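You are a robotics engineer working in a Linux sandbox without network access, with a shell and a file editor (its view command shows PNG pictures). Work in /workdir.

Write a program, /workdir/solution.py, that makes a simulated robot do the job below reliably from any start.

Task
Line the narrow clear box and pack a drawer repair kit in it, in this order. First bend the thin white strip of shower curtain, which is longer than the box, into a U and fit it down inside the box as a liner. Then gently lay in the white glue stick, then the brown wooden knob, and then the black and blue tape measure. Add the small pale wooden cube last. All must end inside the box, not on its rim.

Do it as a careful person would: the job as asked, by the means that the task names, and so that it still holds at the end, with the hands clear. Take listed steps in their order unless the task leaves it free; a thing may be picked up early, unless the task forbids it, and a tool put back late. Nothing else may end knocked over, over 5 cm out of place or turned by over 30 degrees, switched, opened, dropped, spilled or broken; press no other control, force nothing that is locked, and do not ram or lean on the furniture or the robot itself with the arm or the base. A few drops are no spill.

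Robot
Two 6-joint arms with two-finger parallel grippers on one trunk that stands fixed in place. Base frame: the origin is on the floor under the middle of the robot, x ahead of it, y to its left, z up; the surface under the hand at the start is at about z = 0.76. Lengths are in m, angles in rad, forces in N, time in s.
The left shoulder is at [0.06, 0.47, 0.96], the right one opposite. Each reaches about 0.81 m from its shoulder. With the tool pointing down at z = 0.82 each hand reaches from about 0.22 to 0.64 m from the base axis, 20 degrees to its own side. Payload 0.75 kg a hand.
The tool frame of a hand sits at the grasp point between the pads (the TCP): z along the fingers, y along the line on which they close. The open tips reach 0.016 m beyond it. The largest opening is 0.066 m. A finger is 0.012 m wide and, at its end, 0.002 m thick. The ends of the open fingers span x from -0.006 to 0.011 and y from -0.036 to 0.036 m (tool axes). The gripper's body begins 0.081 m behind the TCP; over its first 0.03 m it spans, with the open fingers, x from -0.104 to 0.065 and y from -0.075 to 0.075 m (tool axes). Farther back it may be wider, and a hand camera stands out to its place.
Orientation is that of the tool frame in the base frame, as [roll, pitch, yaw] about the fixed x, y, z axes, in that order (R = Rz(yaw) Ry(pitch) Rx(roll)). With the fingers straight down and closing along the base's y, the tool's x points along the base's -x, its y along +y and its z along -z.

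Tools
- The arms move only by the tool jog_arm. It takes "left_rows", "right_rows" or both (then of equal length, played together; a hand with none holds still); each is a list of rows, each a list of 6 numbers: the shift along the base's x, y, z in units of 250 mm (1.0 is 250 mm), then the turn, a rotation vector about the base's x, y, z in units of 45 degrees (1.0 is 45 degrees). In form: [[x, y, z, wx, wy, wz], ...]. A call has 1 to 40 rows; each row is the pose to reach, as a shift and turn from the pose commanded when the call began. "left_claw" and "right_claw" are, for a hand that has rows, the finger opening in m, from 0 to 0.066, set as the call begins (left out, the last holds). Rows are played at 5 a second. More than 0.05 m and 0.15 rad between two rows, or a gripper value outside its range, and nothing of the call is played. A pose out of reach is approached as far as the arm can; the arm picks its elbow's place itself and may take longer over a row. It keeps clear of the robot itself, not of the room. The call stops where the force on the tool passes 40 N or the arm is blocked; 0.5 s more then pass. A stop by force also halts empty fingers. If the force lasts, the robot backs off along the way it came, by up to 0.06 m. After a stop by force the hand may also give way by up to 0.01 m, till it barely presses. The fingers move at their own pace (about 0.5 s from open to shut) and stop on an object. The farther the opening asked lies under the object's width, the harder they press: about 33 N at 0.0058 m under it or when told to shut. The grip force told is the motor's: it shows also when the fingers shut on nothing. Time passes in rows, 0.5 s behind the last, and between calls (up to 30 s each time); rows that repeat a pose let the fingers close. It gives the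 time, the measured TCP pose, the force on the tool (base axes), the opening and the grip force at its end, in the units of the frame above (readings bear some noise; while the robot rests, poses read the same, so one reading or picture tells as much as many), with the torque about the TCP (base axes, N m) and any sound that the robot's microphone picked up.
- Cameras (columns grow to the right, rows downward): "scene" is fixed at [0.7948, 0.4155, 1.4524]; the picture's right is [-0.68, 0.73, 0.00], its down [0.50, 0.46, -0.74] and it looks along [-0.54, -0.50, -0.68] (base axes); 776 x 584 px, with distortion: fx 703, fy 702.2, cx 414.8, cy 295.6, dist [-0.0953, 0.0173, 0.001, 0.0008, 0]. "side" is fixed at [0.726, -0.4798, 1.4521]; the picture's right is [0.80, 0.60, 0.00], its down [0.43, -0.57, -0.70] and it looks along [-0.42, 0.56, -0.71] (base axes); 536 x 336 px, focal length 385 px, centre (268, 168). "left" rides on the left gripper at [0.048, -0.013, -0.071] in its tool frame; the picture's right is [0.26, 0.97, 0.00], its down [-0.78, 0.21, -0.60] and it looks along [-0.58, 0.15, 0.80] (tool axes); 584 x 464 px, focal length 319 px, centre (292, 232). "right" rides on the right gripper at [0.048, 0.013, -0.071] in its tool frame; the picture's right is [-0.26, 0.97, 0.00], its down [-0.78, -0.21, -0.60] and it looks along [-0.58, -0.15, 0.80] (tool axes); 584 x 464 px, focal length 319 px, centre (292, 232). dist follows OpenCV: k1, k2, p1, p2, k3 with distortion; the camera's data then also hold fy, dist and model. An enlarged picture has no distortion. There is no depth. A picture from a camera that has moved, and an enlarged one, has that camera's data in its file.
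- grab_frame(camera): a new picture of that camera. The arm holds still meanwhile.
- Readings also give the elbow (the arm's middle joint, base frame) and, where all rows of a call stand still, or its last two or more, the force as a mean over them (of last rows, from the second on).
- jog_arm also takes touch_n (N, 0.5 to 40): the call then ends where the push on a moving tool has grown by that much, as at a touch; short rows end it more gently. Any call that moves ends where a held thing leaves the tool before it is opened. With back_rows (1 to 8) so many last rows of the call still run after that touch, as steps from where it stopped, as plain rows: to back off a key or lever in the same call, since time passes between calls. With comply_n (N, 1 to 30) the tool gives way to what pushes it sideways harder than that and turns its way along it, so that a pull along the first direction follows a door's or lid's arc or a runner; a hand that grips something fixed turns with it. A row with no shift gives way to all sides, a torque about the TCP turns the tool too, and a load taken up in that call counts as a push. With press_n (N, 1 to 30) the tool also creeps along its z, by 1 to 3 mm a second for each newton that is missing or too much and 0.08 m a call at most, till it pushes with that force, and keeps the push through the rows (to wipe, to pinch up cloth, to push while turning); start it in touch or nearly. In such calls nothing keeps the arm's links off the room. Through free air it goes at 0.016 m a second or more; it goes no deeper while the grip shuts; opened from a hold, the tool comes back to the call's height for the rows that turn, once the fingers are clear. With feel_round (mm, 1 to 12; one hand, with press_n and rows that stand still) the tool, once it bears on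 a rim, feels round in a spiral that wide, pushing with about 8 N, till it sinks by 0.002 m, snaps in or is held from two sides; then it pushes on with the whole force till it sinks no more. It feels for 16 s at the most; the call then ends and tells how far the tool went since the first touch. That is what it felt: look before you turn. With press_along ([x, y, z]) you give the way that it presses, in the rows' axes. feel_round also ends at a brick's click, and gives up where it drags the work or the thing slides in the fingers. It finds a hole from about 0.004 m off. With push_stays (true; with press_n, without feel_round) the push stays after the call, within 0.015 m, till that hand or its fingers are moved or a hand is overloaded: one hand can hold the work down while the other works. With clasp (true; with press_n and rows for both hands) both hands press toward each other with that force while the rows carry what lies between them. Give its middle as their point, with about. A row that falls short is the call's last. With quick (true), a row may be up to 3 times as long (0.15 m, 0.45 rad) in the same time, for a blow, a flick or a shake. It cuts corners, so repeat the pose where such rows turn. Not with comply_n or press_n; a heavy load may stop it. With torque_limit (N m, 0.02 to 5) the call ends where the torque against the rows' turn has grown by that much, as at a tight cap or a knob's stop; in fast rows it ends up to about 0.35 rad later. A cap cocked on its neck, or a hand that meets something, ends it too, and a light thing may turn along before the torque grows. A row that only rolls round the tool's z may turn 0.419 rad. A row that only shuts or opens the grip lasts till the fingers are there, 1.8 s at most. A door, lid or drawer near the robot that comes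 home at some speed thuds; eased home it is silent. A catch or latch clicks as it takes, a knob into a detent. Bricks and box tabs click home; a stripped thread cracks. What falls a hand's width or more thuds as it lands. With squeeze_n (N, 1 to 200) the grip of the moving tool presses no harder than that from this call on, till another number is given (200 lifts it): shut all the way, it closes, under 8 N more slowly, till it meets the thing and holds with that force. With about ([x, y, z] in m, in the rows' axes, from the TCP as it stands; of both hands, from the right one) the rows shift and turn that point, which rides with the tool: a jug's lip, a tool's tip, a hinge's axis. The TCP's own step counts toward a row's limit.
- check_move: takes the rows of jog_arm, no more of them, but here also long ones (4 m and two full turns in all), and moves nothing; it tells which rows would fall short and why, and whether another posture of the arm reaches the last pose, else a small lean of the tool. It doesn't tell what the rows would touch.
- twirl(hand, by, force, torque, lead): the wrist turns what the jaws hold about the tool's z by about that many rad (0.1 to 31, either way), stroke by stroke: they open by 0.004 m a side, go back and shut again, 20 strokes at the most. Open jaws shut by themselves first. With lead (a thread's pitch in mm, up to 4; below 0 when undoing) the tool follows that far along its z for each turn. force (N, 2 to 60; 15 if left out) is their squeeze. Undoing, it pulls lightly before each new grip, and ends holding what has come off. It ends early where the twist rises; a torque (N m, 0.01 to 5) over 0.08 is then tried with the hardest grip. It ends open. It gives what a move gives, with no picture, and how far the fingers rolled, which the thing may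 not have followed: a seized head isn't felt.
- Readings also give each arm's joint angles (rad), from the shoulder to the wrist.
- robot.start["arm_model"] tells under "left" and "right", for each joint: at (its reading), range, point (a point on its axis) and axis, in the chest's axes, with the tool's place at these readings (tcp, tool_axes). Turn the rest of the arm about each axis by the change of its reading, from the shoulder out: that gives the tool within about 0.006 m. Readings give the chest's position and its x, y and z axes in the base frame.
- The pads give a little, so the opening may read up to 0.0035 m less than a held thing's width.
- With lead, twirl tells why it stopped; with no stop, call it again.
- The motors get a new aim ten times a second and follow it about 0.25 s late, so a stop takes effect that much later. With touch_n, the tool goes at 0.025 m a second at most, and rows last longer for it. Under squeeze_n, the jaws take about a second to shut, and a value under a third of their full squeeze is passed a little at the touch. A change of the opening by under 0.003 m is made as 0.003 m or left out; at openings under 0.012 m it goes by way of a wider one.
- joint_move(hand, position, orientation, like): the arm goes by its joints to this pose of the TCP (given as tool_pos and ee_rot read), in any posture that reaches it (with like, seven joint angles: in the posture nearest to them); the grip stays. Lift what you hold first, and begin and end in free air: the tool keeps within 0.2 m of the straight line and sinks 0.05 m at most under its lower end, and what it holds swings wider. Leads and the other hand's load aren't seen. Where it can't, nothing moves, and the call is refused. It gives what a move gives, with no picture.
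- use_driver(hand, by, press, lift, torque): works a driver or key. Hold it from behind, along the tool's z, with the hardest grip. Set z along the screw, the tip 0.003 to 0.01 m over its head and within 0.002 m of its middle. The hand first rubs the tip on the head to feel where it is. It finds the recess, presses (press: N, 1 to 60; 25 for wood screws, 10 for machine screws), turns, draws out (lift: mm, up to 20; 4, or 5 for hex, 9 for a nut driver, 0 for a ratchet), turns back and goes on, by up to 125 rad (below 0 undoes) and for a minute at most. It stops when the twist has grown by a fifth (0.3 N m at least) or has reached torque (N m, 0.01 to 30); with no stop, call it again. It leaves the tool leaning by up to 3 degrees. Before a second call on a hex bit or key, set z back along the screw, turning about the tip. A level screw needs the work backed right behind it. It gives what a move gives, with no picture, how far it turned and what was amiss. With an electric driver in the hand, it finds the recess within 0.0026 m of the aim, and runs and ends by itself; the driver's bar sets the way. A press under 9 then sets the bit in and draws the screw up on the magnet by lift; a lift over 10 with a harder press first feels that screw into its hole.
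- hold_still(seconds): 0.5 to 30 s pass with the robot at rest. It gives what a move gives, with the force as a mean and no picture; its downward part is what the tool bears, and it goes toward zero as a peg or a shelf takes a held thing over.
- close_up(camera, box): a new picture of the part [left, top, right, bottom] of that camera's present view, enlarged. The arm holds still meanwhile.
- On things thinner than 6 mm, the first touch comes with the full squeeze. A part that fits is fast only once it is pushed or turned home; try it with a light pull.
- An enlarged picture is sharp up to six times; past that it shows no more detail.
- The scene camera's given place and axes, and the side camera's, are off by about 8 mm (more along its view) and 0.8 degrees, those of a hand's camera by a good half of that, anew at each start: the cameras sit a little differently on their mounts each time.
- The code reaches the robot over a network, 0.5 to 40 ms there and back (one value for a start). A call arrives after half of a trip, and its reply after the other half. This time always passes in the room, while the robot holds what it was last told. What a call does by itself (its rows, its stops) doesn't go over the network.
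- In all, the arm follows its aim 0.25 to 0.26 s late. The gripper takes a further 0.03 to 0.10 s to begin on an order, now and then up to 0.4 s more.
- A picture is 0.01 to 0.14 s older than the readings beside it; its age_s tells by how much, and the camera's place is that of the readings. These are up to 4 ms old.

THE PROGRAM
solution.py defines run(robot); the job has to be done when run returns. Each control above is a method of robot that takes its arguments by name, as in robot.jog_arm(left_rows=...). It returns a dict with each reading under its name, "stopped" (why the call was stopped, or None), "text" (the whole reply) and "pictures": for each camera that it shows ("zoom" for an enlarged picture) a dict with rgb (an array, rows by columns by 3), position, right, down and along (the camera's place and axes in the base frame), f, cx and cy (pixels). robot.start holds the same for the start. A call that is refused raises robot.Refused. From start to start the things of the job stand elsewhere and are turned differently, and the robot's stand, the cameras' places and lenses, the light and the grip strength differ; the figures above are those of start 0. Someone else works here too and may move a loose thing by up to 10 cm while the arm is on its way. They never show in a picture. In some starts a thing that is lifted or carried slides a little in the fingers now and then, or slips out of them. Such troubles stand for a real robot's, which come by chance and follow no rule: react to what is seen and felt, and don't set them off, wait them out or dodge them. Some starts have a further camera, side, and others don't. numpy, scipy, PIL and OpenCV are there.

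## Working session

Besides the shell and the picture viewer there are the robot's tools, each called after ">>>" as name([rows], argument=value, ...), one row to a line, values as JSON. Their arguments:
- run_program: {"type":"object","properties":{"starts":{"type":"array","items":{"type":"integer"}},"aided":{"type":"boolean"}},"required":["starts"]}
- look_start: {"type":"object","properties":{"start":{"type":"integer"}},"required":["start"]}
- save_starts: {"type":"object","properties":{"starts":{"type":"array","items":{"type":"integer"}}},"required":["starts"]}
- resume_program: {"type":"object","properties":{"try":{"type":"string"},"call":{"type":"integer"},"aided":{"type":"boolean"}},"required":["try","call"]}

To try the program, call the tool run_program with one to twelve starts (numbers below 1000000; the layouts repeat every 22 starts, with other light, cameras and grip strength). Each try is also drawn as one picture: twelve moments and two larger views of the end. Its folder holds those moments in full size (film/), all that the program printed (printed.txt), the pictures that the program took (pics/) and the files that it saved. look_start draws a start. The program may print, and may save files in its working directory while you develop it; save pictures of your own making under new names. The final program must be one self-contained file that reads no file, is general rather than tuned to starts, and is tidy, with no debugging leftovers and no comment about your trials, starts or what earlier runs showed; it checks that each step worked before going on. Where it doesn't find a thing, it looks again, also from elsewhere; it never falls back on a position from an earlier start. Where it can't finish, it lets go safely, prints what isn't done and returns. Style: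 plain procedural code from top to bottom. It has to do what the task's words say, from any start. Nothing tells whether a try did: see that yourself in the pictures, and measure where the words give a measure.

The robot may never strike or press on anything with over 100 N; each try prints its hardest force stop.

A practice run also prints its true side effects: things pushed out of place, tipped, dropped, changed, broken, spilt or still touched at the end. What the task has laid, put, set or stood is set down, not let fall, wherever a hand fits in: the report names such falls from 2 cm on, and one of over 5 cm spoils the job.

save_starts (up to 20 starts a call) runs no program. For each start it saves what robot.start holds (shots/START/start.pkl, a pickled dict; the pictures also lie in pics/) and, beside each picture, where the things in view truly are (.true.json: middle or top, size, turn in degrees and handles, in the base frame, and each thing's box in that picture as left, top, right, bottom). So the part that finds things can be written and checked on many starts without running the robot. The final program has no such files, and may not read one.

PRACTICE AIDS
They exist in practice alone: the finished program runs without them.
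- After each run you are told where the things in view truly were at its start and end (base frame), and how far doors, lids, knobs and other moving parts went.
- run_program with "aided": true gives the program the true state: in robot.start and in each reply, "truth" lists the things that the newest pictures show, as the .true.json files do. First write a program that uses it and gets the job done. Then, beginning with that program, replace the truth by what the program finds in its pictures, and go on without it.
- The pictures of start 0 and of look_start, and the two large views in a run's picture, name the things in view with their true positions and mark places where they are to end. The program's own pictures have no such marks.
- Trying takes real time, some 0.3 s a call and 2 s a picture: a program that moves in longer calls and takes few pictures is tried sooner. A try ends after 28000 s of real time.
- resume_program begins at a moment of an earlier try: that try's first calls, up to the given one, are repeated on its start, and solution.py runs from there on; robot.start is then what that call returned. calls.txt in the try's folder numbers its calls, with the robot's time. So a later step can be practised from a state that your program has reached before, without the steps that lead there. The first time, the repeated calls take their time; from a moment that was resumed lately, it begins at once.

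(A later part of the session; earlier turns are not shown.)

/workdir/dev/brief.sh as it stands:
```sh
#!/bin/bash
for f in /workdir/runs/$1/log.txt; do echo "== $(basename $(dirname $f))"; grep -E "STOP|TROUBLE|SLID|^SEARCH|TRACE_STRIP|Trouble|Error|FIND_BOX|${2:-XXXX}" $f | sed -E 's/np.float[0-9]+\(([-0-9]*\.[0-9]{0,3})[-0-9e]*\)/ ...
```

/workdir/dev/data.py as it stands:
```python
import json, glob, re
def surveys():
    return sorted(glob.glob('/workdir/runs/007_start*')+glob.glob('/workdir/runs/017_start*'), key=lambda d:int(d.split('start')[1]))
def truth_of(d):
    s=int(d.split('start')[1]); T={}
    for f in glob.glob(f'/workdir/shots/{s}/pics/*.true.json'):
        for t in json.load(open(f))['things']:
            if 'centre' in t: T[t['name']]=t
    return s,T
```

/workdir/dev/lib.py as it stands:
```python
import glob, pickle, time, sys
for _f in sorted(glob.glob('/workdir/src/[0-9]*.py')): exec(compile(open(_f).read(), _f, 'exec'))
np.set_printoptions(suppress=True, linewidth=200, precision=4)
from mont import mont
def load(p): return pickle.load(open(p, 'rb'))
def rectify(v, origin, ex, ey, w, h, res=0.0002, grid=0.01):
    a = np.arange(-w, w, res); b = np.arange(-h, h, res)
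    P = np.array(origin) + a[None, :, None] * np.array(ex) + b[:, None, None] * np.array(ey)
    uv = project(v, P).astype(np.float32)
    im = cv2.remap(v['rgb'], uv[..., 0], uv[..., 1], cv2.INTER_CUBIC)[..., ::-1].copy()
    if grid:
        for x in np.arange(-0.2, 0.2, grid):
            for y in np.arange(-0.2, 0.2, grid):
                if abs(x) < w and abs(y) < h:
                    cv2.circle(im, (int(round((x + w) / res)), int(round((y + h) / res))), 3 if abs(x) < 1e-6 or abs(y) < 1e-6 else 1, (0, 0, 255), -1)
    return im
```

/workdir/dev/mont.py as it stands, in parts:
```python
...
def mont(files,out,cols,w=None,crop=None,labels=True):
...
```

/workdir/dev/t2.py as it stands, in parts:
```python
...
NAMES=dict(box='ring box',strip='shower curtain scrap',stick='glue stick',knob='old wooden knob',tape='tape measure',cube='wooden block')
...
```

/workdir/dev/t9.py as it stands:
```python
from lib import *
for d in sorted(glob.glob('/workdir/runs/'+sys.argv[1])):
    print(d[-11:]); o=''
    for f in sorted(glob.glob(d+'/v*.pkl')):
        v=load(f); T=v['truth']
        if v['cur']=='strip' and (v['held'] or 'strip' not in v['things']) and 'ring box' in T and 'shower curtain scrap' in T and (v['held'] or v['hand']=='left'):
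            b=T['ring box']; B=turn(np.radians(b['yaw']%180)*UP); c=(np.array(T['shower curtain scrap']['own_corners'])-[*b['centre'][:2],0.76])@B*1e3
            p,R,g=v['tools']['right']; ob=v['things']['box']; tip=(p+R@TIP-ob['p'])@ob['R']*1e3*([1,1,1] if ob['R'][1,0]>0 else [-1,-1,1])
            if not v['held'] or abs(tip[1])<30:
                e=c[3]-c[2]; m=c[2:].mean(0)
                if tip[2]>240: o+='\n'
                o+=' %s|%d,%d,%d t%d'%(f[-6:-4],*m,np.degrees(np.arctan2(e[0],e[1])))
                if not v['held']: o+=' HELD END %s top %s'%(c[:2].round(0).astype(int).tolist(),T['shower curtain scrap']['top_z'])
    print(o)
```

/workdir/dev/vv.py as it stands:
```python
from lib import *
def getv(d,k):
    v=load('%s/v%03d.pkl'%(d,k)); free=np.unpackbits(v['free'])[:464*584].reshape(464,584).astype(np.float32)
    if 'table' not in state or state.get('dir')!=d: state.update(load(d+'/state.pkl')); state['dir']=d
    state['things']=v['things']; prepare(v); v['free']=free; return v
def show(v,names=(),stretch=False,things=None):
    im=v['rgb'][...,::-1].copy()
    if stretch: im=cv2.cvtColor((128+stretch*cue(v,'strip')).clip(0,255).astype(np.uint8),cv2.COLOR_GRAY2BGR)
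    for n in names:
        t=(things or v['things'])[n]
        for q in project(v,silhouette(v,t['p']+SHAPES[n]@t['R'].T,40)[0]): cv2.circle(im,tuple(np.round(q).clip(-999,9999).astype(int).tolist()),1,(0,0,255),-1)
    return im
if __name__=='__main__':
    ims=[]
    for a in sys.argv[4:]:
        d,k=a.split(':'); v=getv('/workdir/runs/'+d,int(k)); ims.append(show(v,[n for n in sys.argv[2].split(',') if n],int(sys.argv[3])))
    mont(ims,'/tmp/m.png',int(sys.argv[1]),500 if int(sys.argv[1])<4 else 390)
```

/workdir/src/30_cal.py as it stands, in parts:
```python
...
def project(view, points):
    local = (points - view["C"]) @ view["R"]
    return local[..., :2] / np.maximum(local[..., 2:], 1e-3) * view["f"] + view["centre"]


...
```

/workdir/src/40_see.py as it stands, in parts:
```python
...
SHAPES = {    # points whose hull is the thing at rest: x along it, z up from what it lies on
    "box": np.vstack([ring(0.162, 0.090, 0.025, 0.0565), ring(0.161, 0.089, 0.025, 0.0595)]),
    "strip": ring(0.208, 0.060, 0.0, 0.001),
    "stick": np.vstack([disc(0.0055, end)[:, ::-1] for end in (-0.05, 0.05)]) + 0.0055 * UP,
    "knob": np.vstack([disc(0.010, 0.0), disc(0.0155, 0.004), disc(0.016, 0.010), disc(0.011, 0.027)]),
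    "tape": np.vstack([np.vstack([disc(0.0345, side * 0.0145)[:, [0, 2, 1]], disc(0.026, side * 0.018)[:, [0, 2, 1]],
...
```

>>> run_program(starts=[6,7,8,10,11,12,16,20], aided=true)

```text
start 6: the program ran to its end; ended at 335 s after 292 calls; force stops 0; side effects: none; picture: runs/028_start6/film.png
truly, at the start (base frame, m): shower curtain scrap middle [0.37, -0.2, 0.761], its own corners [[0.264, -0.178, 0.76], [0.268, -0.238, 0.76], [0.476, -0.222, 0.76], [0.472, -0.162, 0.76]], 100% lying open; ring box top [0.4, 0.0, 0.764], turned -90.0 degrees; glue stick middle [0.28, 0.0, 0.774], turned 0.0 degrees; old wooden knob middle [0.268, 0.176, 0.773], turned -113.0 degrees; tape measure middle [0.416, 0.237, 0.793], turned 65.0 degrees; wooden block middle [0.339, -0.269, 0.772], turned 163.0 degrees; ring box middle [0.4, 0.0, 0.79], turned -90.0 degrees; trial board middle [0.28, 0.0, 0.764], turned -90.0 degrees; black gem middle [0.532, 0.205, 0.767], turned 67.0 degrees; clear gem middle [0.536, 0.088, 0.767], turned 155.0 degrees; clear gem middle [0.528, 0.063, 0.767], turned -137.0 degrees; orange gem middle [0.53, 0.242, 0.767], turned 91.0 degrees; white dish middle [0.555, 0.075, 0.773], turned -90.0 degrees; clear gem middle [0.557, 0.071, 0.767], turned -133.0 degrees; blue dish middle [0.555, 0.225, 0.773], turned -90.0 degrees; clear gem middle [0.549, 0.047, 0.767], turned -8.0 degrees
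truly, at the end (base frame, m): shower curtain scrap middle [0.402, -0.01, 0.775], its own corners [[0.382, -0.073, 0.81], [0.422, -0.064, 0.778], [0.426, 0.062, 0.794], [0.374, 0.062, 0.79]], 69% lying open; ring box top [0.4, 0.0, 0.764], turned -90.0 degrees; glue stick middle [0.38, 0.004, 0.77], turned 179.0 degrees; old wooden knob middle [0.407, -0.039, 0.778], turned -77.0 degrees; tape measure middle [0.405, 0.019, 0.798], turned 89.0 degrees; wooden block middle [0.408, -0.038, 0.803], turned 154.0 degrees; ring box middle [0.4, 0.0, 0.79], turned -90.0 degrees; orange gem middle [0.53, 0.242, 0.767], turned 91.0 degrees; black gem middle [0.532, 0.205, 0.767], turned 67.0 degrees; black gem middle [0.552, 0.231, 0.767], turned -136.0 degrees; blue dish middle [0.555, 0.225, 0.773], turned -90.0 degrees; gem cluster middle [0.537, -0.337, 0.763], turned 40.0 degrees; blue gem middle [0.563, 0.252, 0.767], turned -90.0 degrees; gem cluster middle [0.524, -0.178, 0.763], turned -15.0 degrees; orange gem middle [0.559, 0.209, 0.767], turned -83.0 degrees; green dish middle [0.555, 0.375, 0.773], turned -90.0 degrees

start 7: the program ran to its end; ended at 316 s after 272 calls; force stops 0; side effects: none; picture: runs/028_start7/film.png
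truly, at the start (base frame, m): shower curtain scrap middle [0.37, -0.2, 0.761], its own corners [[0.264, -0.178, 0.76], [0.268, -0.238, 0.76], [0.476, -0.222, 0.76], [0.472, -0.162, 0.76]], 100% lying open; ring box top [0.4, 0.0, 0.764], turned -90.0 degrees; glue stick middle [0.28, 0.0, 0.774], turned 0.0 degrees; old wooden knob middle [0.365, 0.235, 0.773], turned 61.0 degrees; tape measure middle [0.361, 0.147, 0.793], turned -176.0 degrees; wooden block middle [0.38, -0.338, 0.772], turned -83.0 degrees; ring box middle [0.4, 0.0, 0.79], turned -90.0 degrees; trial board middle [0.28, 0.0, 0.764], turned -90.0 degrees; gem cluster middle [0.524, -0.178, 0.763], turned -15.0 degrees; gem cluster middle [0.552, -0.116, 0.763], turned -70.0 degrees; clear gem middle [0.528, 0.063, 0.767], turned -137.0 degrees; clear gem middle [0.549, 0.047, 0.767], turned -8.0 degrees; clear gem middle [0.536, 0.088, 0.767], turned 155.0 degrees; white dish middle [0.555, 0.075, 0.773], turned -90.0 degrees; clear gem middle [0.557, 0.071, 0.767], turned -133.0 degrees; gem cluster middle [0.537, -0.337, 0.763], turned 40.0 degrees
truly, at the end (base frame, m): shower curtain scrap middle [0.402, -0.01, 0.776], its own corners [[0.378, -0.071, 0.816], [0.411, -0.069, 0.82], [0.43, 0.058, 0.796], [0.376, 0.064, 0.794]], 69% lying open; ring box top [0.4, -0.001, 0.764], turned -91.0 degrees; glue stick middle [0.421, 0.001, 0.77], turned 2.0 degrees; old wooden knob middle [0.396, -0.038, 0.778], turned 97.0 degrees; tape measure middle [0.397, 0.02, 0.798], turned 89.0 degrees; wooden block middle [0.396, -0.036, 0.803], turned 10.0 degrees; ring box middle [0.4, -0.001, 0.79], turned -91.0 degrees; orange gem middle [0.53, 0.242, 0.767], turned 91.0 degrees; black gem middle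 [0.532, 0.205, 0.767], turned 67.0 degrees; black gem middle [0.552, 0.231, 0.767], turned -136.0 degrees; gem cluster middle [0.524, -0.178, 0.763], turned -15.0 degrees; gem cluster middle [0.537, -0.337, 0.763], turned 40.0 degrees; blue dish middle [0.555, 0.225, 0.773], turned -90.0 degrees; blue gem middle [0.563, 0.252, 0.767], turned -90.0 degrees; orange gem middle [0.559, 0.209, 0.767], turned -83.0 degrees; green dish middle [0.555, 0.375, 0.773], turned -90.0 degrees

start 8: the program ran to its end; ended at 356 s after 305 calls; force stops 0; side effects: none; picture: runs/028_start8/film.png
truly, at the start (base frame, m): shower curtain scrap middle [0.37, -0.2, 0.761], its own corners [[0.264, -0.178, 0.76], [0.268, -0.238, 0.76], [0.476, -0.222, 0.76], [0.472, -0.162, 0.76]], 100% lying open; ring box top [0.408, -0.045, 0.764], turned 100.0 degrees; glue stick middle [0.28, 0.0, 0.774], turned 0.0 degrees; old wooden knob middle [0.315, 0.176, 0.773], turned 58.0 degrees; tape measure middle [0.443, 0.179, 0.793], turned -78.0 degrees; wooden block middle [0.354, -0.292, 0.772], turned 98.0 degrees; ring box middle [0.408, -0.045, 0.79], turned 100.0 degrees; trial board middle [0.28, 0.0, 0.764], turned -90.0 degrees; clear gem middle [0.528, 0.063, 0.767], turned -137.0 degrees; clear gem middle [0.536, 0.088, 0.767], turned 155.0 degrees; white dish middle [0.555, 0.075, 0.773], turned -90.0 degrees; clear gem middle [0.549, 0.047, 0.767], turned -8.0 degrees; clear gem middle [0.557, 0.071, 0.767], turned -133.0 degrees; black gem middle [0.532, 0.205, 0.767], turned 67.0 degrees; clear gem middle [0.564, 0.093, 0.767], turned -67.0 degrees; orange gem middle [0.53, 0.242, 0.767], turned 91.0 degrees
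truly, at the end (base frame, m): shower curtain scrap middle [0.409, -0.052, 0.773], its own corners [[0.402, -0.12, 0.805], [0.433, -0.111, 0.766], [0.427, 0.019, 0.799], [0.373, 0.016, 0.797]], 70% lying open; ring box top [0.407, -0.045, 0.764], turned 100.0 degrees; glue stick middle [0.388, -0.045, 0.77], turned -169.0 degrees; old wooden knob middle [0.42, -0.084, 0.778], turned 85.0 degrees; tape measure middle [0.405, -0.024, 0.798], turned -79.0 degrees; wooden block middle [0.419, -0.089, 0.803], turned -170.0 degrees; ring box middle [0.407, -0.045, 0.79], turned 100.0 degrees; gem cluster middle [0.537, -0.337, 0.763], turned 40.0 degrees; orange gem middle [0.53, 0.242, 0.767], turned 91.0 degrees; black gem middle [0.532, 0.205, 0.767], turned 67.0 degrees; black gem middle [0.552, 0.231, 0.767], turned -136.0 degrees; blue dish middle [0.555, 0.225, 0.773], turned -90.0 degrees; blue gem middle [0.563, 0.252, 0.767], turned -90.0 degrees; orange gem middle [0.559, 0.209, 0.767], turned -83.0 degrees; gem cluster middle [0.524, -0.178, 0.763], turned -15.0 degrees; gem cluster middle [0.562, -0.395, 0.763], turned -82.0 degrees

start 10: the program ran to its end; ended at 268 s after 221 calls; force stops 0; side effects: none; picture: runs/028_start10/film.png
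truly, at the start (base frame, m): shower curtain scrap middle [0.37, -0.2, 0.761], its own corners [[0.264, -0.178, 0.76], [0.268, -0.238, 0.76], [0.476, -0.222, 0.76], [0.472, -0.162, 0.76]], 100% lying open; ring box top [0.415, -0.02, 0.764], turned -76.0 degrees; glue stick middle [0.28, 0.0, 0.774], turned 0.0 degrees; old wooden knob middle [0.333, 0.202, 0.773], turned -175.0 degrees; tape measure middle [0.332, 0.273, 0.793], turned 48.0 degrees; wooden block middle [0.274, -0.264, 0.772], turned 139.0 degrees; ring box middle [0.415, -0.02, 0.79], turned -76.0 degrees; trial board middle [0.28, 0.0, 0.764], turned -90.0 degrees; black gem middle [0.532, 0.205, 0.767], turned 67.0 degrees; orange gem middle [0.53, 0.242, 0.767], turned 91.0 degrees; clear gem middle [0.536, 0.088, 0.767], turned 154.0 degrees; blue dish middle [0.555, 0.225, 0.773], turned -90.0 degrees; black gem middle [0.552, 0.231, 0.767], turned -136.0 degrees; orange gem middle [0.559, 0.209, 0.767], turned -83.0 degrees; clear gem middle [0.528, 0.063, 0.767], turned -137.0 degrees; gem cluster middle [0.524, -0.178, 0.763], turned -15.0 degrees
truly, at the end (base frame, m): shower curtain scrap middle [0.418, -0.027, 0.774], its own corners [[0.407, -0.084, 0.773], [0.453, -0.073, 0.768], [0.431, 0.046, 0.798], [0.377, 0.039, 0.806]], 69% lying open; ring box top [0.417, -0.019, 0.764], turned -77.0 degrees; glue stick middle [0.438, -0.012, 0.77], turned 15.0 degrees; old wooden knob middle [0.423, -0.058, 0.778], turned -115.0 degrees; tape measure middle [0.353, 0.307, 0.793], turned 47.0 degrees; wooden block middle [0.274, -0.264, 0.772], turned 139.0 degrees; ring box middle [0.417, -0.019, 0.79], turned -77.0 degrees; orange gem middle [0.53, 0.242, 0.767], turned 91.0 degrees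; black gem middle [0.532, 0.205, 0.767], turned 67.0 degrees; black gem middle [0.552, 0.231, 0.767], turned -136.0 degrees; blue dish middle [0.555, 0.225, 0.773], turned -90.0 degrees; blue gem middle [0.563, 0.252, 0.767], turned -90.0 degrees; orange gem middle [0.559, 0.209, 0.767], turned -83.0 degrees; green dish middle [0.555, 0.375, 0.773], turned -90.0 degrees; black gem middle [0.579, 0.223, 0.767], turned 165.0 degrees; clear gem middle [0.536, 0.088, 0.767], turned 154.0 degrees
pped in row 1 (left hand): the held thing left the tool; the commanded pose is now the measured one

start 11: the program ran to its end; ended at 303 s after 253 calls; force stops 1, the hardest at 46 N; side effects: wood block is still touched; picture: runs/028_start11/film.png
truly, at the start (base frame, m): shower curtain scrap middle [0.37, -0.2, 0.761], its own corners [[0.264, -0.178, 0.76], [0.268, -0.238, 0.76], [0.476, -0.222, 0.76], [0.472, -0.162, 0.76]], 100% lying open; ring box top [0.416, 0.009, 0.764], turned -92.0 degrees; glue stick middle [0.28, 0.0, 0.774], turned 0.0 degrees; old wooden knob middle [0.302, 0.233, 0.773], turned -107.0 degrees; tape measure middle [0.434, 0.258, 0.793], turned 138.0 degrees; wooden block middle [0.299, -0.357, 0.772], turned -76.0 degrees; ring box middle [0.416, 0.009, 0.79], turned -92.0 degrees; trial board middle [0.28, 0.0, 0.764], turned -90.0 degrees; gem cluster middle [0.524, -0.178, 0.763], turned -15.0 degrees; black gem middle [0.532, 0.205, 0.767], turned 67.0 degrees; clear gem middle [0.536, 0.088, 0.767], turned 155.0 degrees; gem cluster middle [0.552, -0.116, 0.763], turned -70.0 degrees; clear gem middle [0.528, 0.063, 0.767], turned -137.0 degrees; orange gem middle [0.53, 0.242, 0.767], turned 91.0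 degrees; white dish middle [0.555, 0.075, 0.773], turned -90.0 degrees; blue dish middle [0.555, 0.225, 0.773], turned -90.0 degrees
truly, at the end (base frame, m): shower curtain scrap middle [0.416, 0.011, 0.775], its own corners [[0.395, -0.061, 0.796], [0.43, -0.064, 0.804], [0.447, 0.071, 0.809], [0.392, 0.076, 0.813]], 70% lying open; ring box top [0.416, 0.009, 0.764], turned -92.0 degrees; glue stick middle [0.435, 0.013, 0.77], turned 1.0 degrees; old wooden knob middle [0.411, -0.028, 0.778], turned -72.0 degrees; tape measure middle [0.412, 0.034, 0.798], turned 91.0 degrees; wooden block middle [0.298, -0.357, 0.774], turned -77.0 degrees; ring box middle [0.416, 0.009, 0.79], turned -92.0 degrees; gem cluster middle [0.537, -0.337, 0.763], turned 40.0 degrees; gem cluster middle [0.562, -0.395, 0.763], turned -82.0 degrees; gem cluster middle [0.524, -0.178, 0.763], turned -15.0 degrees; orange gem middle [0.53, 0.242, 0.767], turned 91.0 degrees; black gem middle [0.532, 0.205, 0.767], turned 67.0 degrees; black gem middle [0.552, 0.231, 0.767], turned -136.0 degrees; blue dish middle [0.555, 0.225, 0.773], turned -90.0 degrees; blue gem middle [0.563, 0.252, 0.767], turned -90.0 degrees; orange gem middle [0.559, 0.209, 0.767], turned -83.0 degrees
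ts limit at 46 N (the readings are from after the stop); the commanded pose is now the measured one

start 12: the program ran to its end; ended at 342 s after 284 calls; force stops 0; side effects: none; picture: runs/028_start12/film.png
truly, at the start (base frame, m): shower curtain scrap middle [0.42, -0.15, 0.761], its own corners [[0.314, -0.128, 0.76], [0.318, -0.188, 0.76], [0.526, -0.172, 0.76], [0.522, -0.112, 0.76]], 100% lying open; ring box top [0.463, 0.02, 0.764], turned 100.0 degrees; glue stick middle [0.33, 0.05, 0.774], turned 0.0 degrees; old wooden knob middle [0.331, 0.224, 0.773], turned -45.0 degrees; tape measure middle [0.412, 0.243, 0.793], turned 69.0 degrees; wooden block middle [0.45, -0.229, 0.772], turned 47.0 degrees; ring box middle [0.463, 0.02, 0.79], turned 100.0 degrees; trial board middle [0.33, 0.05, 0.764], turned -90.0 degrees; gem cluster middle [0.574, -0.128, 0.763], turned -15.0 degrees; gem cluster middle [0.602, -0.066, 0.763], turned -70.0 degrees; gem cluster middle [0.587, -0.287, 0.763], turned 40.0 degrees; clear gem middle [0.578, 0.113, 0.767], turned -137.0 degrees; clear gem middle [0.586, 0.138, 0.767], turned 155.0 degrees; black gem middle [0.582, 0.255, 0.767], turned 67.0 degrees; orange gem middle [0.58, 0.292, 0.767], turned 91.0 degrees; white dish middle [0.605, 0.125, 0.773], turned -90.0 degrees
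truly, at the end (base frame, m): shower curtain scrap middle [0.461, 0.016, 0.775], its own corners [[0.457, -0.05, 0.811], [0.487, -0.05, 0.809], [0.479, 0.082, 0.798], [0.427, 0.082, 0.803]], 71% lying open; ring box top [0.462, 0.02, 0.764], turned 100.0 degrees; glue stick middle [0.483, 0.023, 0.77], turned 13.0 degrees; old wooden knob middle [0.468, -0.013, 0.778], turned 1.0 degrees; tape measure middle [0.454, 0.045, 0.798], turned 101.0 degrees; wooden block middle [0.468, -0.016, 0.803], turned 9.0 degrees; ring box middle [0.462, 0.02, 0.79], turned 100.0 degrees; gem cluster middle [0.587, -0.287, 0.763], turned 40.0 degrees; orange gem middle [0.58, 0.292, 0.767], turned 91.0 degrees; black gem middle [0.582, 0.255, 0.767], turned 67.0 degrees; gem cluster middle [0.574, -0.128, 0.763], turned -15.0 degrees; black gem middle [0.602, 0.281, 0.767], turned -136.0 degrees; blue dish middle [0.605, 0.275, 0.773], turned -90.0 degrees; gem cluster middle [0.612, -0.345, 0.763], turned -82.0 degrees; orange gem middle [0.609, 0.259, 0.767], turned -83.0 degrees; blue gem middle [0.613, 0.302, 0.767], turned -90.0 degrees
truly, parts that move: glue gun switch slides from 0 (shut) to 10 (open) mm: 0 at the start, 0 to 0 on the way, 0 at the end

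start 16: the program ran to its end; ended at 250 s after 184 calls; force stops 0; side effects: curtain scrap is still touched; picture: runs/028_start16/film.png
truly, at the start (base frame, m): shower curtain scrap middle [0.42, -0.15, 0.761], its own corners [[0.314, -0.128, 0.76], [0.318, -0.188, 0.76], [0.526, -0.172, 0.76], [0.522, -0.112, 0.76]], 100% lying open; ring box top [0.464, 0.084, 0.764], turned 84.0 degrees; glue stick middle [0.33, 0.05, 0.774], turned 0.0 degrees; old wooden knob middle [0.356, 0.228, 0.773], turned 144.0 degrees; tape measure middle [0.467, 0.341, 0.793], turned 160.0 degrees; wooden block middle [0.325, -0.266, 0.772], turned 86.0 degrees; ring box middle [0.464, 0.084, 0.79], turned 84.0 degrees; trial board middle [0.33, 0.05, 0.764], turned -90.0 degrees; gem cluster middle [0.574, -0.128, 0.763], turned -15.0 degrees; gem cluster middle [0.602, -0.066, 0.763], turned -70.0 degrees; gem cluster middle [0.587, -0.287, 0.763], turned 40.0 degrees; clear gem middle [0.578, 0.113, 0.767], turned -137.0 degrees; clear gem middle [0.599, 0.097, 0.767], turned -8.0 degrees; clear gem middle [0.586, 0.138, 0.767], turned 155.0 degrees; clear gem middle [0.607, 0.121, 0.767], turned -133.0 degrees; white dish middle [0.605, 0.125, 0.773], turned -90.0 degrees
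truly, at the end (base frame, m): shower curtain scrap middle [0.483, 0.18, 0.951], its own corners [[0.456, 0.165, 1.006], [0.503, 0.169, 1.003], [0.515, 0.168, 0.854], [0.461, 0.193, 0.851]], 11% lying open; ring box top [0.464, 0.084, 0.764], turned 83.0 degrees; glue stick middle [0.33, 0.05, 0.774], turned 0.0 degrees; old wooden knob middle [0.356, 0.228, 0.773], turned 144.0 degrees; tape measure middle [0.467, 0.341, 0.793], turned 160.0 degrees; wooden block middle [0.325, -0.266, 0.772], turned 86.0 degrees; ring box middle [0.464, 0.084, 0.79], turned 83.0 degrees; clear gem middle [0.578, 0.113, 0.767], turned -137.0 degrees; clear gem middle [0.586, 0.138, 0.767], turned 155.0 degrees; white dish middle [0.605, 0.125, 0.773], turned -90.0 degrees; clear gem middle [0.607, 0.121, 0.767], turned -133.0 degrees; clear gem middle [0.599, 0.097, 0.767], turned -8.0 degrees; clear gem middle [0.614, 0.143, 0.767], turned -67.0 degrees; black gem middle [0.582, 0.255, 0.767], turned 67.0 degrees; clear gem middle [0.635, 0.127, 0.767], turned -128.0 degrees; orange gem middle [0.58, 0.292, 0.767], turned 91.0 degrees
es not lie straight over the box")
<run_path>.Trouble: the strip does not lie straight over the box

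start 20: the program ran to its end; ended at 300 s after 252 calls; force stops 0; side effects: none; picture: runs/028_start20/film.png
truly, at the start (base frame, m): shower curtain scrap middle [0.42, -0.15, 0.761], its own corners [[0.314, -0.128, 0.76], [0.318, -0.188, 0.76], [0.526, -0.172, 0.76], [0.522, -0.112, 0.76]], 100% lying open; ring box top [0.45, 0.05, 0.764], turned -90.0 degrees; glue stick middle [0.33, 0.05, 0.774], turned 0.0 degrees; old wooden knob middle [0.487, 0.22, 0.773], turned 54.0 degrees; tape measure middle [0.43, 0.337, 0.793], turned -75.0 degrees; wooden block middle [0.352, -0.364, 0.772], turned -122.0 degrees; ring box middle [0.45, 0.05, 0.79], turned -90.0 degrees; trial board middle [0.33, 0.05, 0.764], turned -90.0 degrees; black gem middle [0.582, 0.255, 0.767], turned 67.0 degrees; orange gem middle [0.58, 0.292, 0.767], turned 91.0 degrees; black gem middle [0.602, 0.281, 0.767], turned -136.0 degrees; blue dish middle [0.605, 0.275, 0.773], turned -90.0 degrees; gem cluster middle [0.574, -0.128, 0.763], turned -15.0 degrees; orange gem middle [0.609, 0.259, 0.767], turned -83.0 degrees; clear gem middle [0.586, 0.138, 0.767], turned 155.0 degrees; blue gem middle [0.613, 0.302, 0.767], turned -90.0 degrees
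truly, at the end (base frame, m): shower curtain scrap middle [0.446, 0.044, 0.772], its own corners [[0.415, -0.004, 0.787], [0.46, -0.016, 0.765], [0.474, 0.104, 0.791], [0.427, 0.121, 0.795]], 69% lying open; ring box top [0.446, 0.051, 0.764], turned -89.0 degrees; glue stick middle [0.469, 0.06, 0.77], turned 7.0 degrees; old wooden knob middle [0.442, 0.012, 0.778], turned 87.0 degrees; tape measure middle [0.443, 0.066, 0.798], turned -89.0 degrees; wooden block middle [0.44, 0.015, 0.803], turned -89.0 degrees; ring box middle [0.446, 0.051, 0.79], turned -89.0 degrees; orange gem middle [0.58, 0.292, 0.767], turned 91.0 degrees; gem cluster middle [0.587, -0.287, 0.763], turned 40.0 degrees; black gem middle [0.582, 0.255, 0.767], turned 67.0 degrees; black gem middle [0.602, 0.281, 0.767], turned -136.0 degrees; blue dish middle [0.605, 0.275, 0.773], turned -90.0 degrees; gem cluster middle [0.574, -0.128, 0.763], turned -15.0 degrees; blue gem middle [0.613, 0.302, 0.767], turned -90.0 degrees; orange gem middle [0.609, 0.259, 0.767], turned -83.0 degrees; green dish middle [0.605, 0.425, 0.773], turned -90.0 degrees
truly, parts that move: glue gun switch slides from 0 (shut) to 10 (open) mm: 0 at the start, 0 to 0 on the way, 0 at the end
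```

```bash
cd /workdir; dev/brief.sh '028*'
```

```text
== 028_start10
(-0.001, 0.999);(-0.014, 0.717);(0.001, 0.999);(0.001, 0.999);(0.003, 0.989);TROUBLE the tape slipped out of the fingers;SEARCH tape #220;STOP call 221 stopped in row 1 (left hand): the held thing left the tool;    raise Trouble("the %s slipped out of the fingers" % state["held"]["name"]);<run_path>.Trouble: the tape slipped out of the fingers;    raise Trouble("the %s arm was stopped: %s" % (hand, stopped));<run_path>.Trouble: the right arm was stopped: stopped in row 1 (left hand): the held thing left the tool;
== 028_start11
(0.012, 0.997);(0.004, 0.999);(0.006, 0.994);(-0.002, 0.998);SLID cube [ 4.2  0.  18.2] [  0. -32.  -0.];TROUBLE the right arm can't bring the cube to its place;STOP call 253 stopped in row 1 (right hand): the force on the tool passed its limit at 46 N ;    raise Trouble("the %s arm can't bring the %s to its place" % (hand, name));<run_path>.Trouble: the right arm can't bring the cube to its place;    raise Trouble("the %s arm was stopped: %s" % (hand, stopped));<run_path>.Trouble: the right arm was stopped: stopped in row 1 (right hand): the force on the tool passed its limit at 46 N ;
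== 028_start12
TROUBLE the strip slipped out of the fingers;SEARCH strip #85;(-0.001, 0.999);(0.007, 0.975);(4.163, 0.999);
== 028_start16
(-0.005, 0.998);(0.015, 0.347);(-0.022, 0.998);(-0.005, 0.997);(0.012, 0.449);(-0.011, 0.999);(-0.005, 0.998);(0.012, 0.583);(-0.013, 0.997);(-0.013, 0.998);TROUBLE the strip does not lie straight over the box;    raise Trouble("the strip does not lie straight over the box");<run_path>.Trouble: the strip does not lie straight over the box;
== 028_start20
(0.003, 0.999);(4.163, 0.993);(-0.004, 0.999);SLID stick [-4.7 -0.   4.5] [ -0. -14.   0.];
== 028_start6
(-0.005, 0.989);(0.006, 0.000);(-0.011, 0.991);(-0.004, 0.998);(-0.001, 0.954);(-0.004, 0.999);
== 028_start7
(-0.005, 0.999);(-0.005, 0.999);(-0.002, 0.999);SLID cube [-5.1 -0.   3.9] [-0. 18.  0.];
== 028_start8
(-0.010, 0.999);(-0.004, 0.999);(-0.007, 0.274);(-0.010, 0.999);(-0.002, 0.999);(-0.002, 0.999);(-0.005, 0.998);
```

```bash
cd /workdir/dev; python3 t9.py '028*' | cut -c1-200 | grep -v '^$'; grep -A22 "TAKE ('tape'" ../runs/028_start10/log.txt | cut -c1-170;  grep -A32 "TAKE ('cube'" ../runs/028_start11/log.txt | cut -c1-170
```

```text
028_start10
 03|91,-1,10 t2 04|61,-1,30 t1 05|93,2,10 t0 06|106,2,25 t-2
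028_start11
 03|93,15,10 t-1 04|93,7,6 t0 05|106,7,27 t-4
028_start12
 09|92,-2,5 t5 10|101,5,13 t-1
028_start16
 03|92,-10,9 t4 04|61,-4,32 t6 05|93,-23,15 t12 06|94,-2,14 t0 07|61,-2,28 t4 08|95,-13,12 t6 09|94,-4,14 t0 10|61,-2,31 t5 11|95,-13,14 t4 12|94,-16,14 t4
028_start20
 03|93,3,13 t0 04|107,0,26 t-3
/028_start6
 03|93,-8,13 t0 04|61,1,30 t-3 05|93,-14,13 t4 06|93,-10,14 t0 07|107,-6,25 t0
/028_start7
 03|91,-6,9 t3 04|106,-4,25 t-2
/028_start8
 03|94,-15,16 t4 04|94,-5,15 t0 05|63,-4,46 t7 06|94,-15,16 t3 07|94,-5,14 t0 08|107,-3,27 t-1
TAKE ('tape', 'left', 'lean 0.15', 'cost 11.4 room 0.0120 0.0019', (-1, -1)) #207
  move l [0.341 0.272 0.13 ] err [ 0.9 -3.2 10.7] 2.9 F [10. -9. -2.] gap 0.0558 #208 
  move l [0.341 0.272 0.082] err [ 0.1 -0.2  1.7] 0.2 F [-1.  0. -8.] gap 0.0558 #211 
  look 19 l  box [0.417, -0.019, 0.79] y-77.0 t0 tape [0.332, 0.273, 0.793] y48.0 t1
  fit tape [19] [0.3397 0.2722 0.7618] y-131.9 moved [0.  1.7 0. ] clear 0.40 seen 0.91
  fit tape [19] [0.3397 0.2725 0.7618] y-132.1 moved [0.  1.9 0. ] clear 0.40 seen 0.91
  move l [0.341 0.274 0.082] err [ 0.  -0.3  1.4] 0.2 F [-0. -1.  2.] gap 0.0558 #214 
  move l [0.341 0.274 0.034] err [-0.2 -0.2 -1. ] 0.3 F [-8.  7.  4.] gap 0.0558 #216 
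  move l [0.341 0.274 0.028] err [ 0.3  0.3 -0.3] 0.3 F [-8.  6.  4.] gap 0.0558 #217 
  grip l 0.0000 gap 0.0317 #218
  move l [0.343 0.274 0.075] err [ 0.6 -0.1 -1.5] 0.4 F [  0.   2. -12.] gap 0.0317 #219 
  move l [0.343 0.274 0.13 ] err [ 1.4 -2.6  2.2] 0.6 F [ 0.  0. -9.] gap 0.0196 #220 
TROUBLE the tape slipped out of the fingers
SEARCH tape #220
STOP call 221 stopped in row 1 (left hand): the held thing left the tool; the commanded pose is now the measured one | right joints allow a turn about the tool's z of: [3
  move r [ 0.293 -0.361  0.283] err [ 92.6  62.2 -13.7] 67.7 F [8. 4. 5.] gap 0.0659 #221 stopped in row 1 (left hand): the held thing left the tool; the commanded pose i
Traceback (most recent call last):
  File "solution.py", line 1144, in pack
    take(name, plan)
    ~~~~^^^^^^^^^^^^
  File "solution.py", line 1249, in f
    r = g(*a, **k)
  File "solution.py", line 1077, in take
TAKE ('cube', 'right', 'lean 0.15', 'cost 0.3 room 0.0112 0.0072', (-1, -1)) #227
  move l [0.382 0.284 0.254] err [ 1.3 -4.6  8.9] 0.8 F [13. -9.  2.] gap 0.0658 #228 
  move r [ 0.3   -0.356  0.13 ] err [ 3.   2.3 -2.2] 1.1 F [12.  7. -1.] gap 0.0439 #229 
  move r [ 0.3   -0.356  0.039] err [-1.5 -0.  -1.1] 0.1 F [-11.  -4.   5.] gap 0.0439 #231 
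  look 23 r  box [0.416, 0.009, 0.79] y-92.0 t0 cube [0.299, -0.357, 0.772] y-76.0 t0
  fit cube [23] [ 0.2989 -0.3564  0.7614] y-166.0 moved [-0.2  0.   0. ] clear 0.86 seen 1.00
  fit cube [23] [ 0.2989 -0.3564  0.7614] y-165.8 moved [-0.2  0.   0. ] clear 0.86 seen 1.00
  move r [ 0.3   -0.356  0.039] err [ 0.3 -0.2 -0.5] 0.2 F [-3. -1. -4.] gap 0.0439 #234 
  move r [ 0.3   -0.356  0.012] err [ 0.9 -0.4 -0. ] 0.2 F [4. 1. 8.] gap 0.0439 #235 
  move r [ 0.3   -0.356  0.006] err [-1.9 -0.8 -2.1] 0.6 F [ 1. -0.  8.] gap 0.0439 #236 
  grip r 0.0000 gap 0.0207 #237
  move r [ 0.299 -0.356  0.075] err [ 1.9  0.5 -0.3] 0.7 F [ -2.  -1. -12.] gap 0.0207 #238 
  move r [ 0.299 -0.356  0.13 ] err [ 0.8  1.3 -2.3] 0.3 F [ -0.   1. -11.] gap 0.0207 #239 
PUT ('cube',) #239
  move r [ 0.409 -0.028  0.13 ] err [ -0.2  -4.1 -11.3] 1.6 F [-15. -22.  -3.] gap 0.0207 #240 
  move r [ 0.409 -0.028  0.11 ] err [0.1 1.7 0.9] 0.5 F [2. 3. 6.] gap 0.0207 #241 
  look 24 l  box [0.416, 0.009, 0.79] y-92.0 t0 cube [0.413, -0.027, 0.876] y-92.0 t0
  look 25 r  box [0.416, 0.009, 0.79] y-92.0 t0 cube [0.413, -0.028, 0.876] y-92.0 t0
  fit box [24, 25] [0.4123 0.0099 0.7614] y89.0 moved [-0.2 -1.1  0. ] clear 0.87 seen 1.07
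  fit box [24, 25] [0.412  0.0099 0.7614] y89.3 moved [-0.4 -1.   0. ] clear 0.86 seen 1.08
  fit cube [24, 25] [ 0.409  -0.0261  0.8632] y179.0 moved [ 2.1 -0.  -1.3] clear 0.16 seen 0.45
  fit cube [24, 25] [ 0.4061 -0.026   0.8799] y179.1 moved [-0.8  0.1 15.5] clear 0.52 seen 0.46
SLID cube [ 4.2  0.  18.2] [  0. -32.  -0.]
TROUBLE the right arm can't bring the cube to its place
  move r [ 0.408 -0.026  0.13 ] err [2.3 1.6 4. ] 0.7 F [11. 14. -3.] gap 0.0207 #246 
  move r [ 0.296 -0.357  0.13 ] err [0.1 2.5 9.1] 1.2 F [13.  6. -4.] gap 0.0207 #247 
LOWER room 1.0000 #247
  move r [ 0.296 -0.357  0.031] err [ 0.7  0.4 -0.2] 0.1 F [-12.  -6.   1.] gap 0.0207 #250 
  move r [ 0.296 -0.357  0.009] err [0.8 1.1 0.3] 0.3 F [ 3. -1.  8.] gap 0.0207 #251 
STOP call 253 stopped in row 1 (right hand): the force on the tool passed its limit at 46 N (the readings are from after the stop); the commanded pose is now the measured
  move r [ 0.296 -0.357 -0.003] err [-0.6  0.7  5.5] 0.2 F [-3.  0.  3.] gap 0.0207 #253 stopped in row 1 (right hand): the force on the tool passed its limit at 46 N (th
Traceback (most recent call last):
  File "solution.py", line 1145, in pack
```

```bash
cd /workdir/dev; cat > held.py <<'E'
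from vv import *
from t2 import NAMES,tyaw
def helds(pat):
    for d in sorted(glob.glob('/workdir/runs/'+pat)):
        F=sorted(glob.glob(d+'/v*.pkl')); V=[load(f) for f in F]
        for a,b,f in zip(V,V[1:],F):
            if a['held'] and a['held']['name']!='strip' and b['held'] and b['hand']==b['held']['hand'] and a['hand']!=b['hand'] and b['call']-a['call']==2:
                k=int(f[-7:-4]); yield d,k,b
def pose_of(b):
    h=b['held']; p,R,g=b['tools'][h['hand']]; return dict(p=p-R@h['R'].T@h['p'],R=R@h['R'].T)
if __name__=='__main__':
    ims=[]
    for d,k,b in helds(sys.argv[1]):
        n=b['held']['name']
        if n not in sys.argv[2]: continue
        th=pose_of(b); T=b['truth']; t=T[NAMES[n]]; g=b['things']['box']['p']-np.r_[T['ring box']['centre'][:2],0.76]
        c=th['p']+th['R']@(SHAPES[n].max(0)+SHAPES[n].min(0))/2
        print(d[-11:],k,n,'true-model',((t['centre']+g-c)*1e3).round(0),'tilt',t['tilt'],'model %.0f'%np.degrees(np.arccos(th['R'][2,2])))
        for kk in (k,k+1):
            v=getv(d,kk); m=project(v,c).astype(int); h=int((0.06 if n in('stick','tape') else 0.035)*v['f']/np.linalg.norm(v['C']-c))
            im=cv2.copyMakeBorder(show(v,[n],things={n:th}),300,300,300,300,cv2.BORDER_CONSTANT)
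            ims.append(cv2.resize(im[300+m[1]-h:300+m[1]+h,300+m[0]-h:300+m[0]+h],(300,300),interpolation=cv2.INTER_CUBIC))
    mont(ims[:int(sys.argv[3])],'/tmp/m.png',6,250)
E
python3 held.py '028*' stick,knob,tape,cube 0 2>/dev/null; python3 held.py '028_start[127]*' stick,knob,tape,cube 36 >/dev/null
```

```text
028_start10 10 stick true-model [ 2.  2. -2.] tilt 90 model 17
028_start10 15 knob true-model [ 0. -1. -0.] tilt 13 model 14
028_start11 9 stick true-model [-1.  0. -0.] tilt 90 model 17
028_start11 14 knob true-model [ 2.  1. -1.] tilt 7 model 7
028_start11 19 tape true-model [1. 4. 0.] tilt 0 model 0
028_start11 24 cube true-model [ 2. -0.  1.] tilt 0 model 1
028_start12 14 stick true-model [-0. -4.  2.] tilt 90 model 17
028_start12 19 knob true-model [3. 0. 1.] tilt 15 model 14
028_start12 24 tape true-model [0. 0. 1.] tilt 1 model 0
028_start12 29 cube true-model [-0. -0.  0.] tilt 0 model 0
028_start20 8 stick true-model [-2. -0.  1.] tilt 90 model 17
028_start20 13 knob true-model [ 1. -0. -0.] tilt 6 model 7
028_start20 18 tape true-model [-1. -2.  0.] tilt 1 model 0
028_start20 23 cube true-model [-0.  4.  1.] tilt 0 model 0
/028_start6 11 stick true-model [1. 4. 0.] tilt 90 model 17
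/028_start6 16 knob true-model [ 2. -0.  1.] tilt 7 model 7
/028_start6 21 tape true-model [-0.  0.  1.] tilt 0 model 0
/028_start6 26 cube true-model [ 1. -1.  3.] tilt 0 model 0
/028_start7 8 stick true-model [ 0.  1. -1.] tilt 90 model 17
/028_start7 13 knob true-model [ 0. -1.  2.] tilt 7 model 7
/028_start7 18 tape true-model [ 1. -1. -0.] tilt 0 model 0
/028_start7 23 cube true-model [0. 0. 3.] tilt 0 model 0
/028_start8 12 stick true-model [-1.  2. -0.] tilt 90 model 17
/028_start8 17 knob true-model [ 2.  0. -0.] tilt 15 model 14
/028_start8 22 tape true-model [-2.  3. -1.] tilt 1 model 0
/028_start8 27 cube true-model [ 1. -3. -2.] tilt 0 model 0
```

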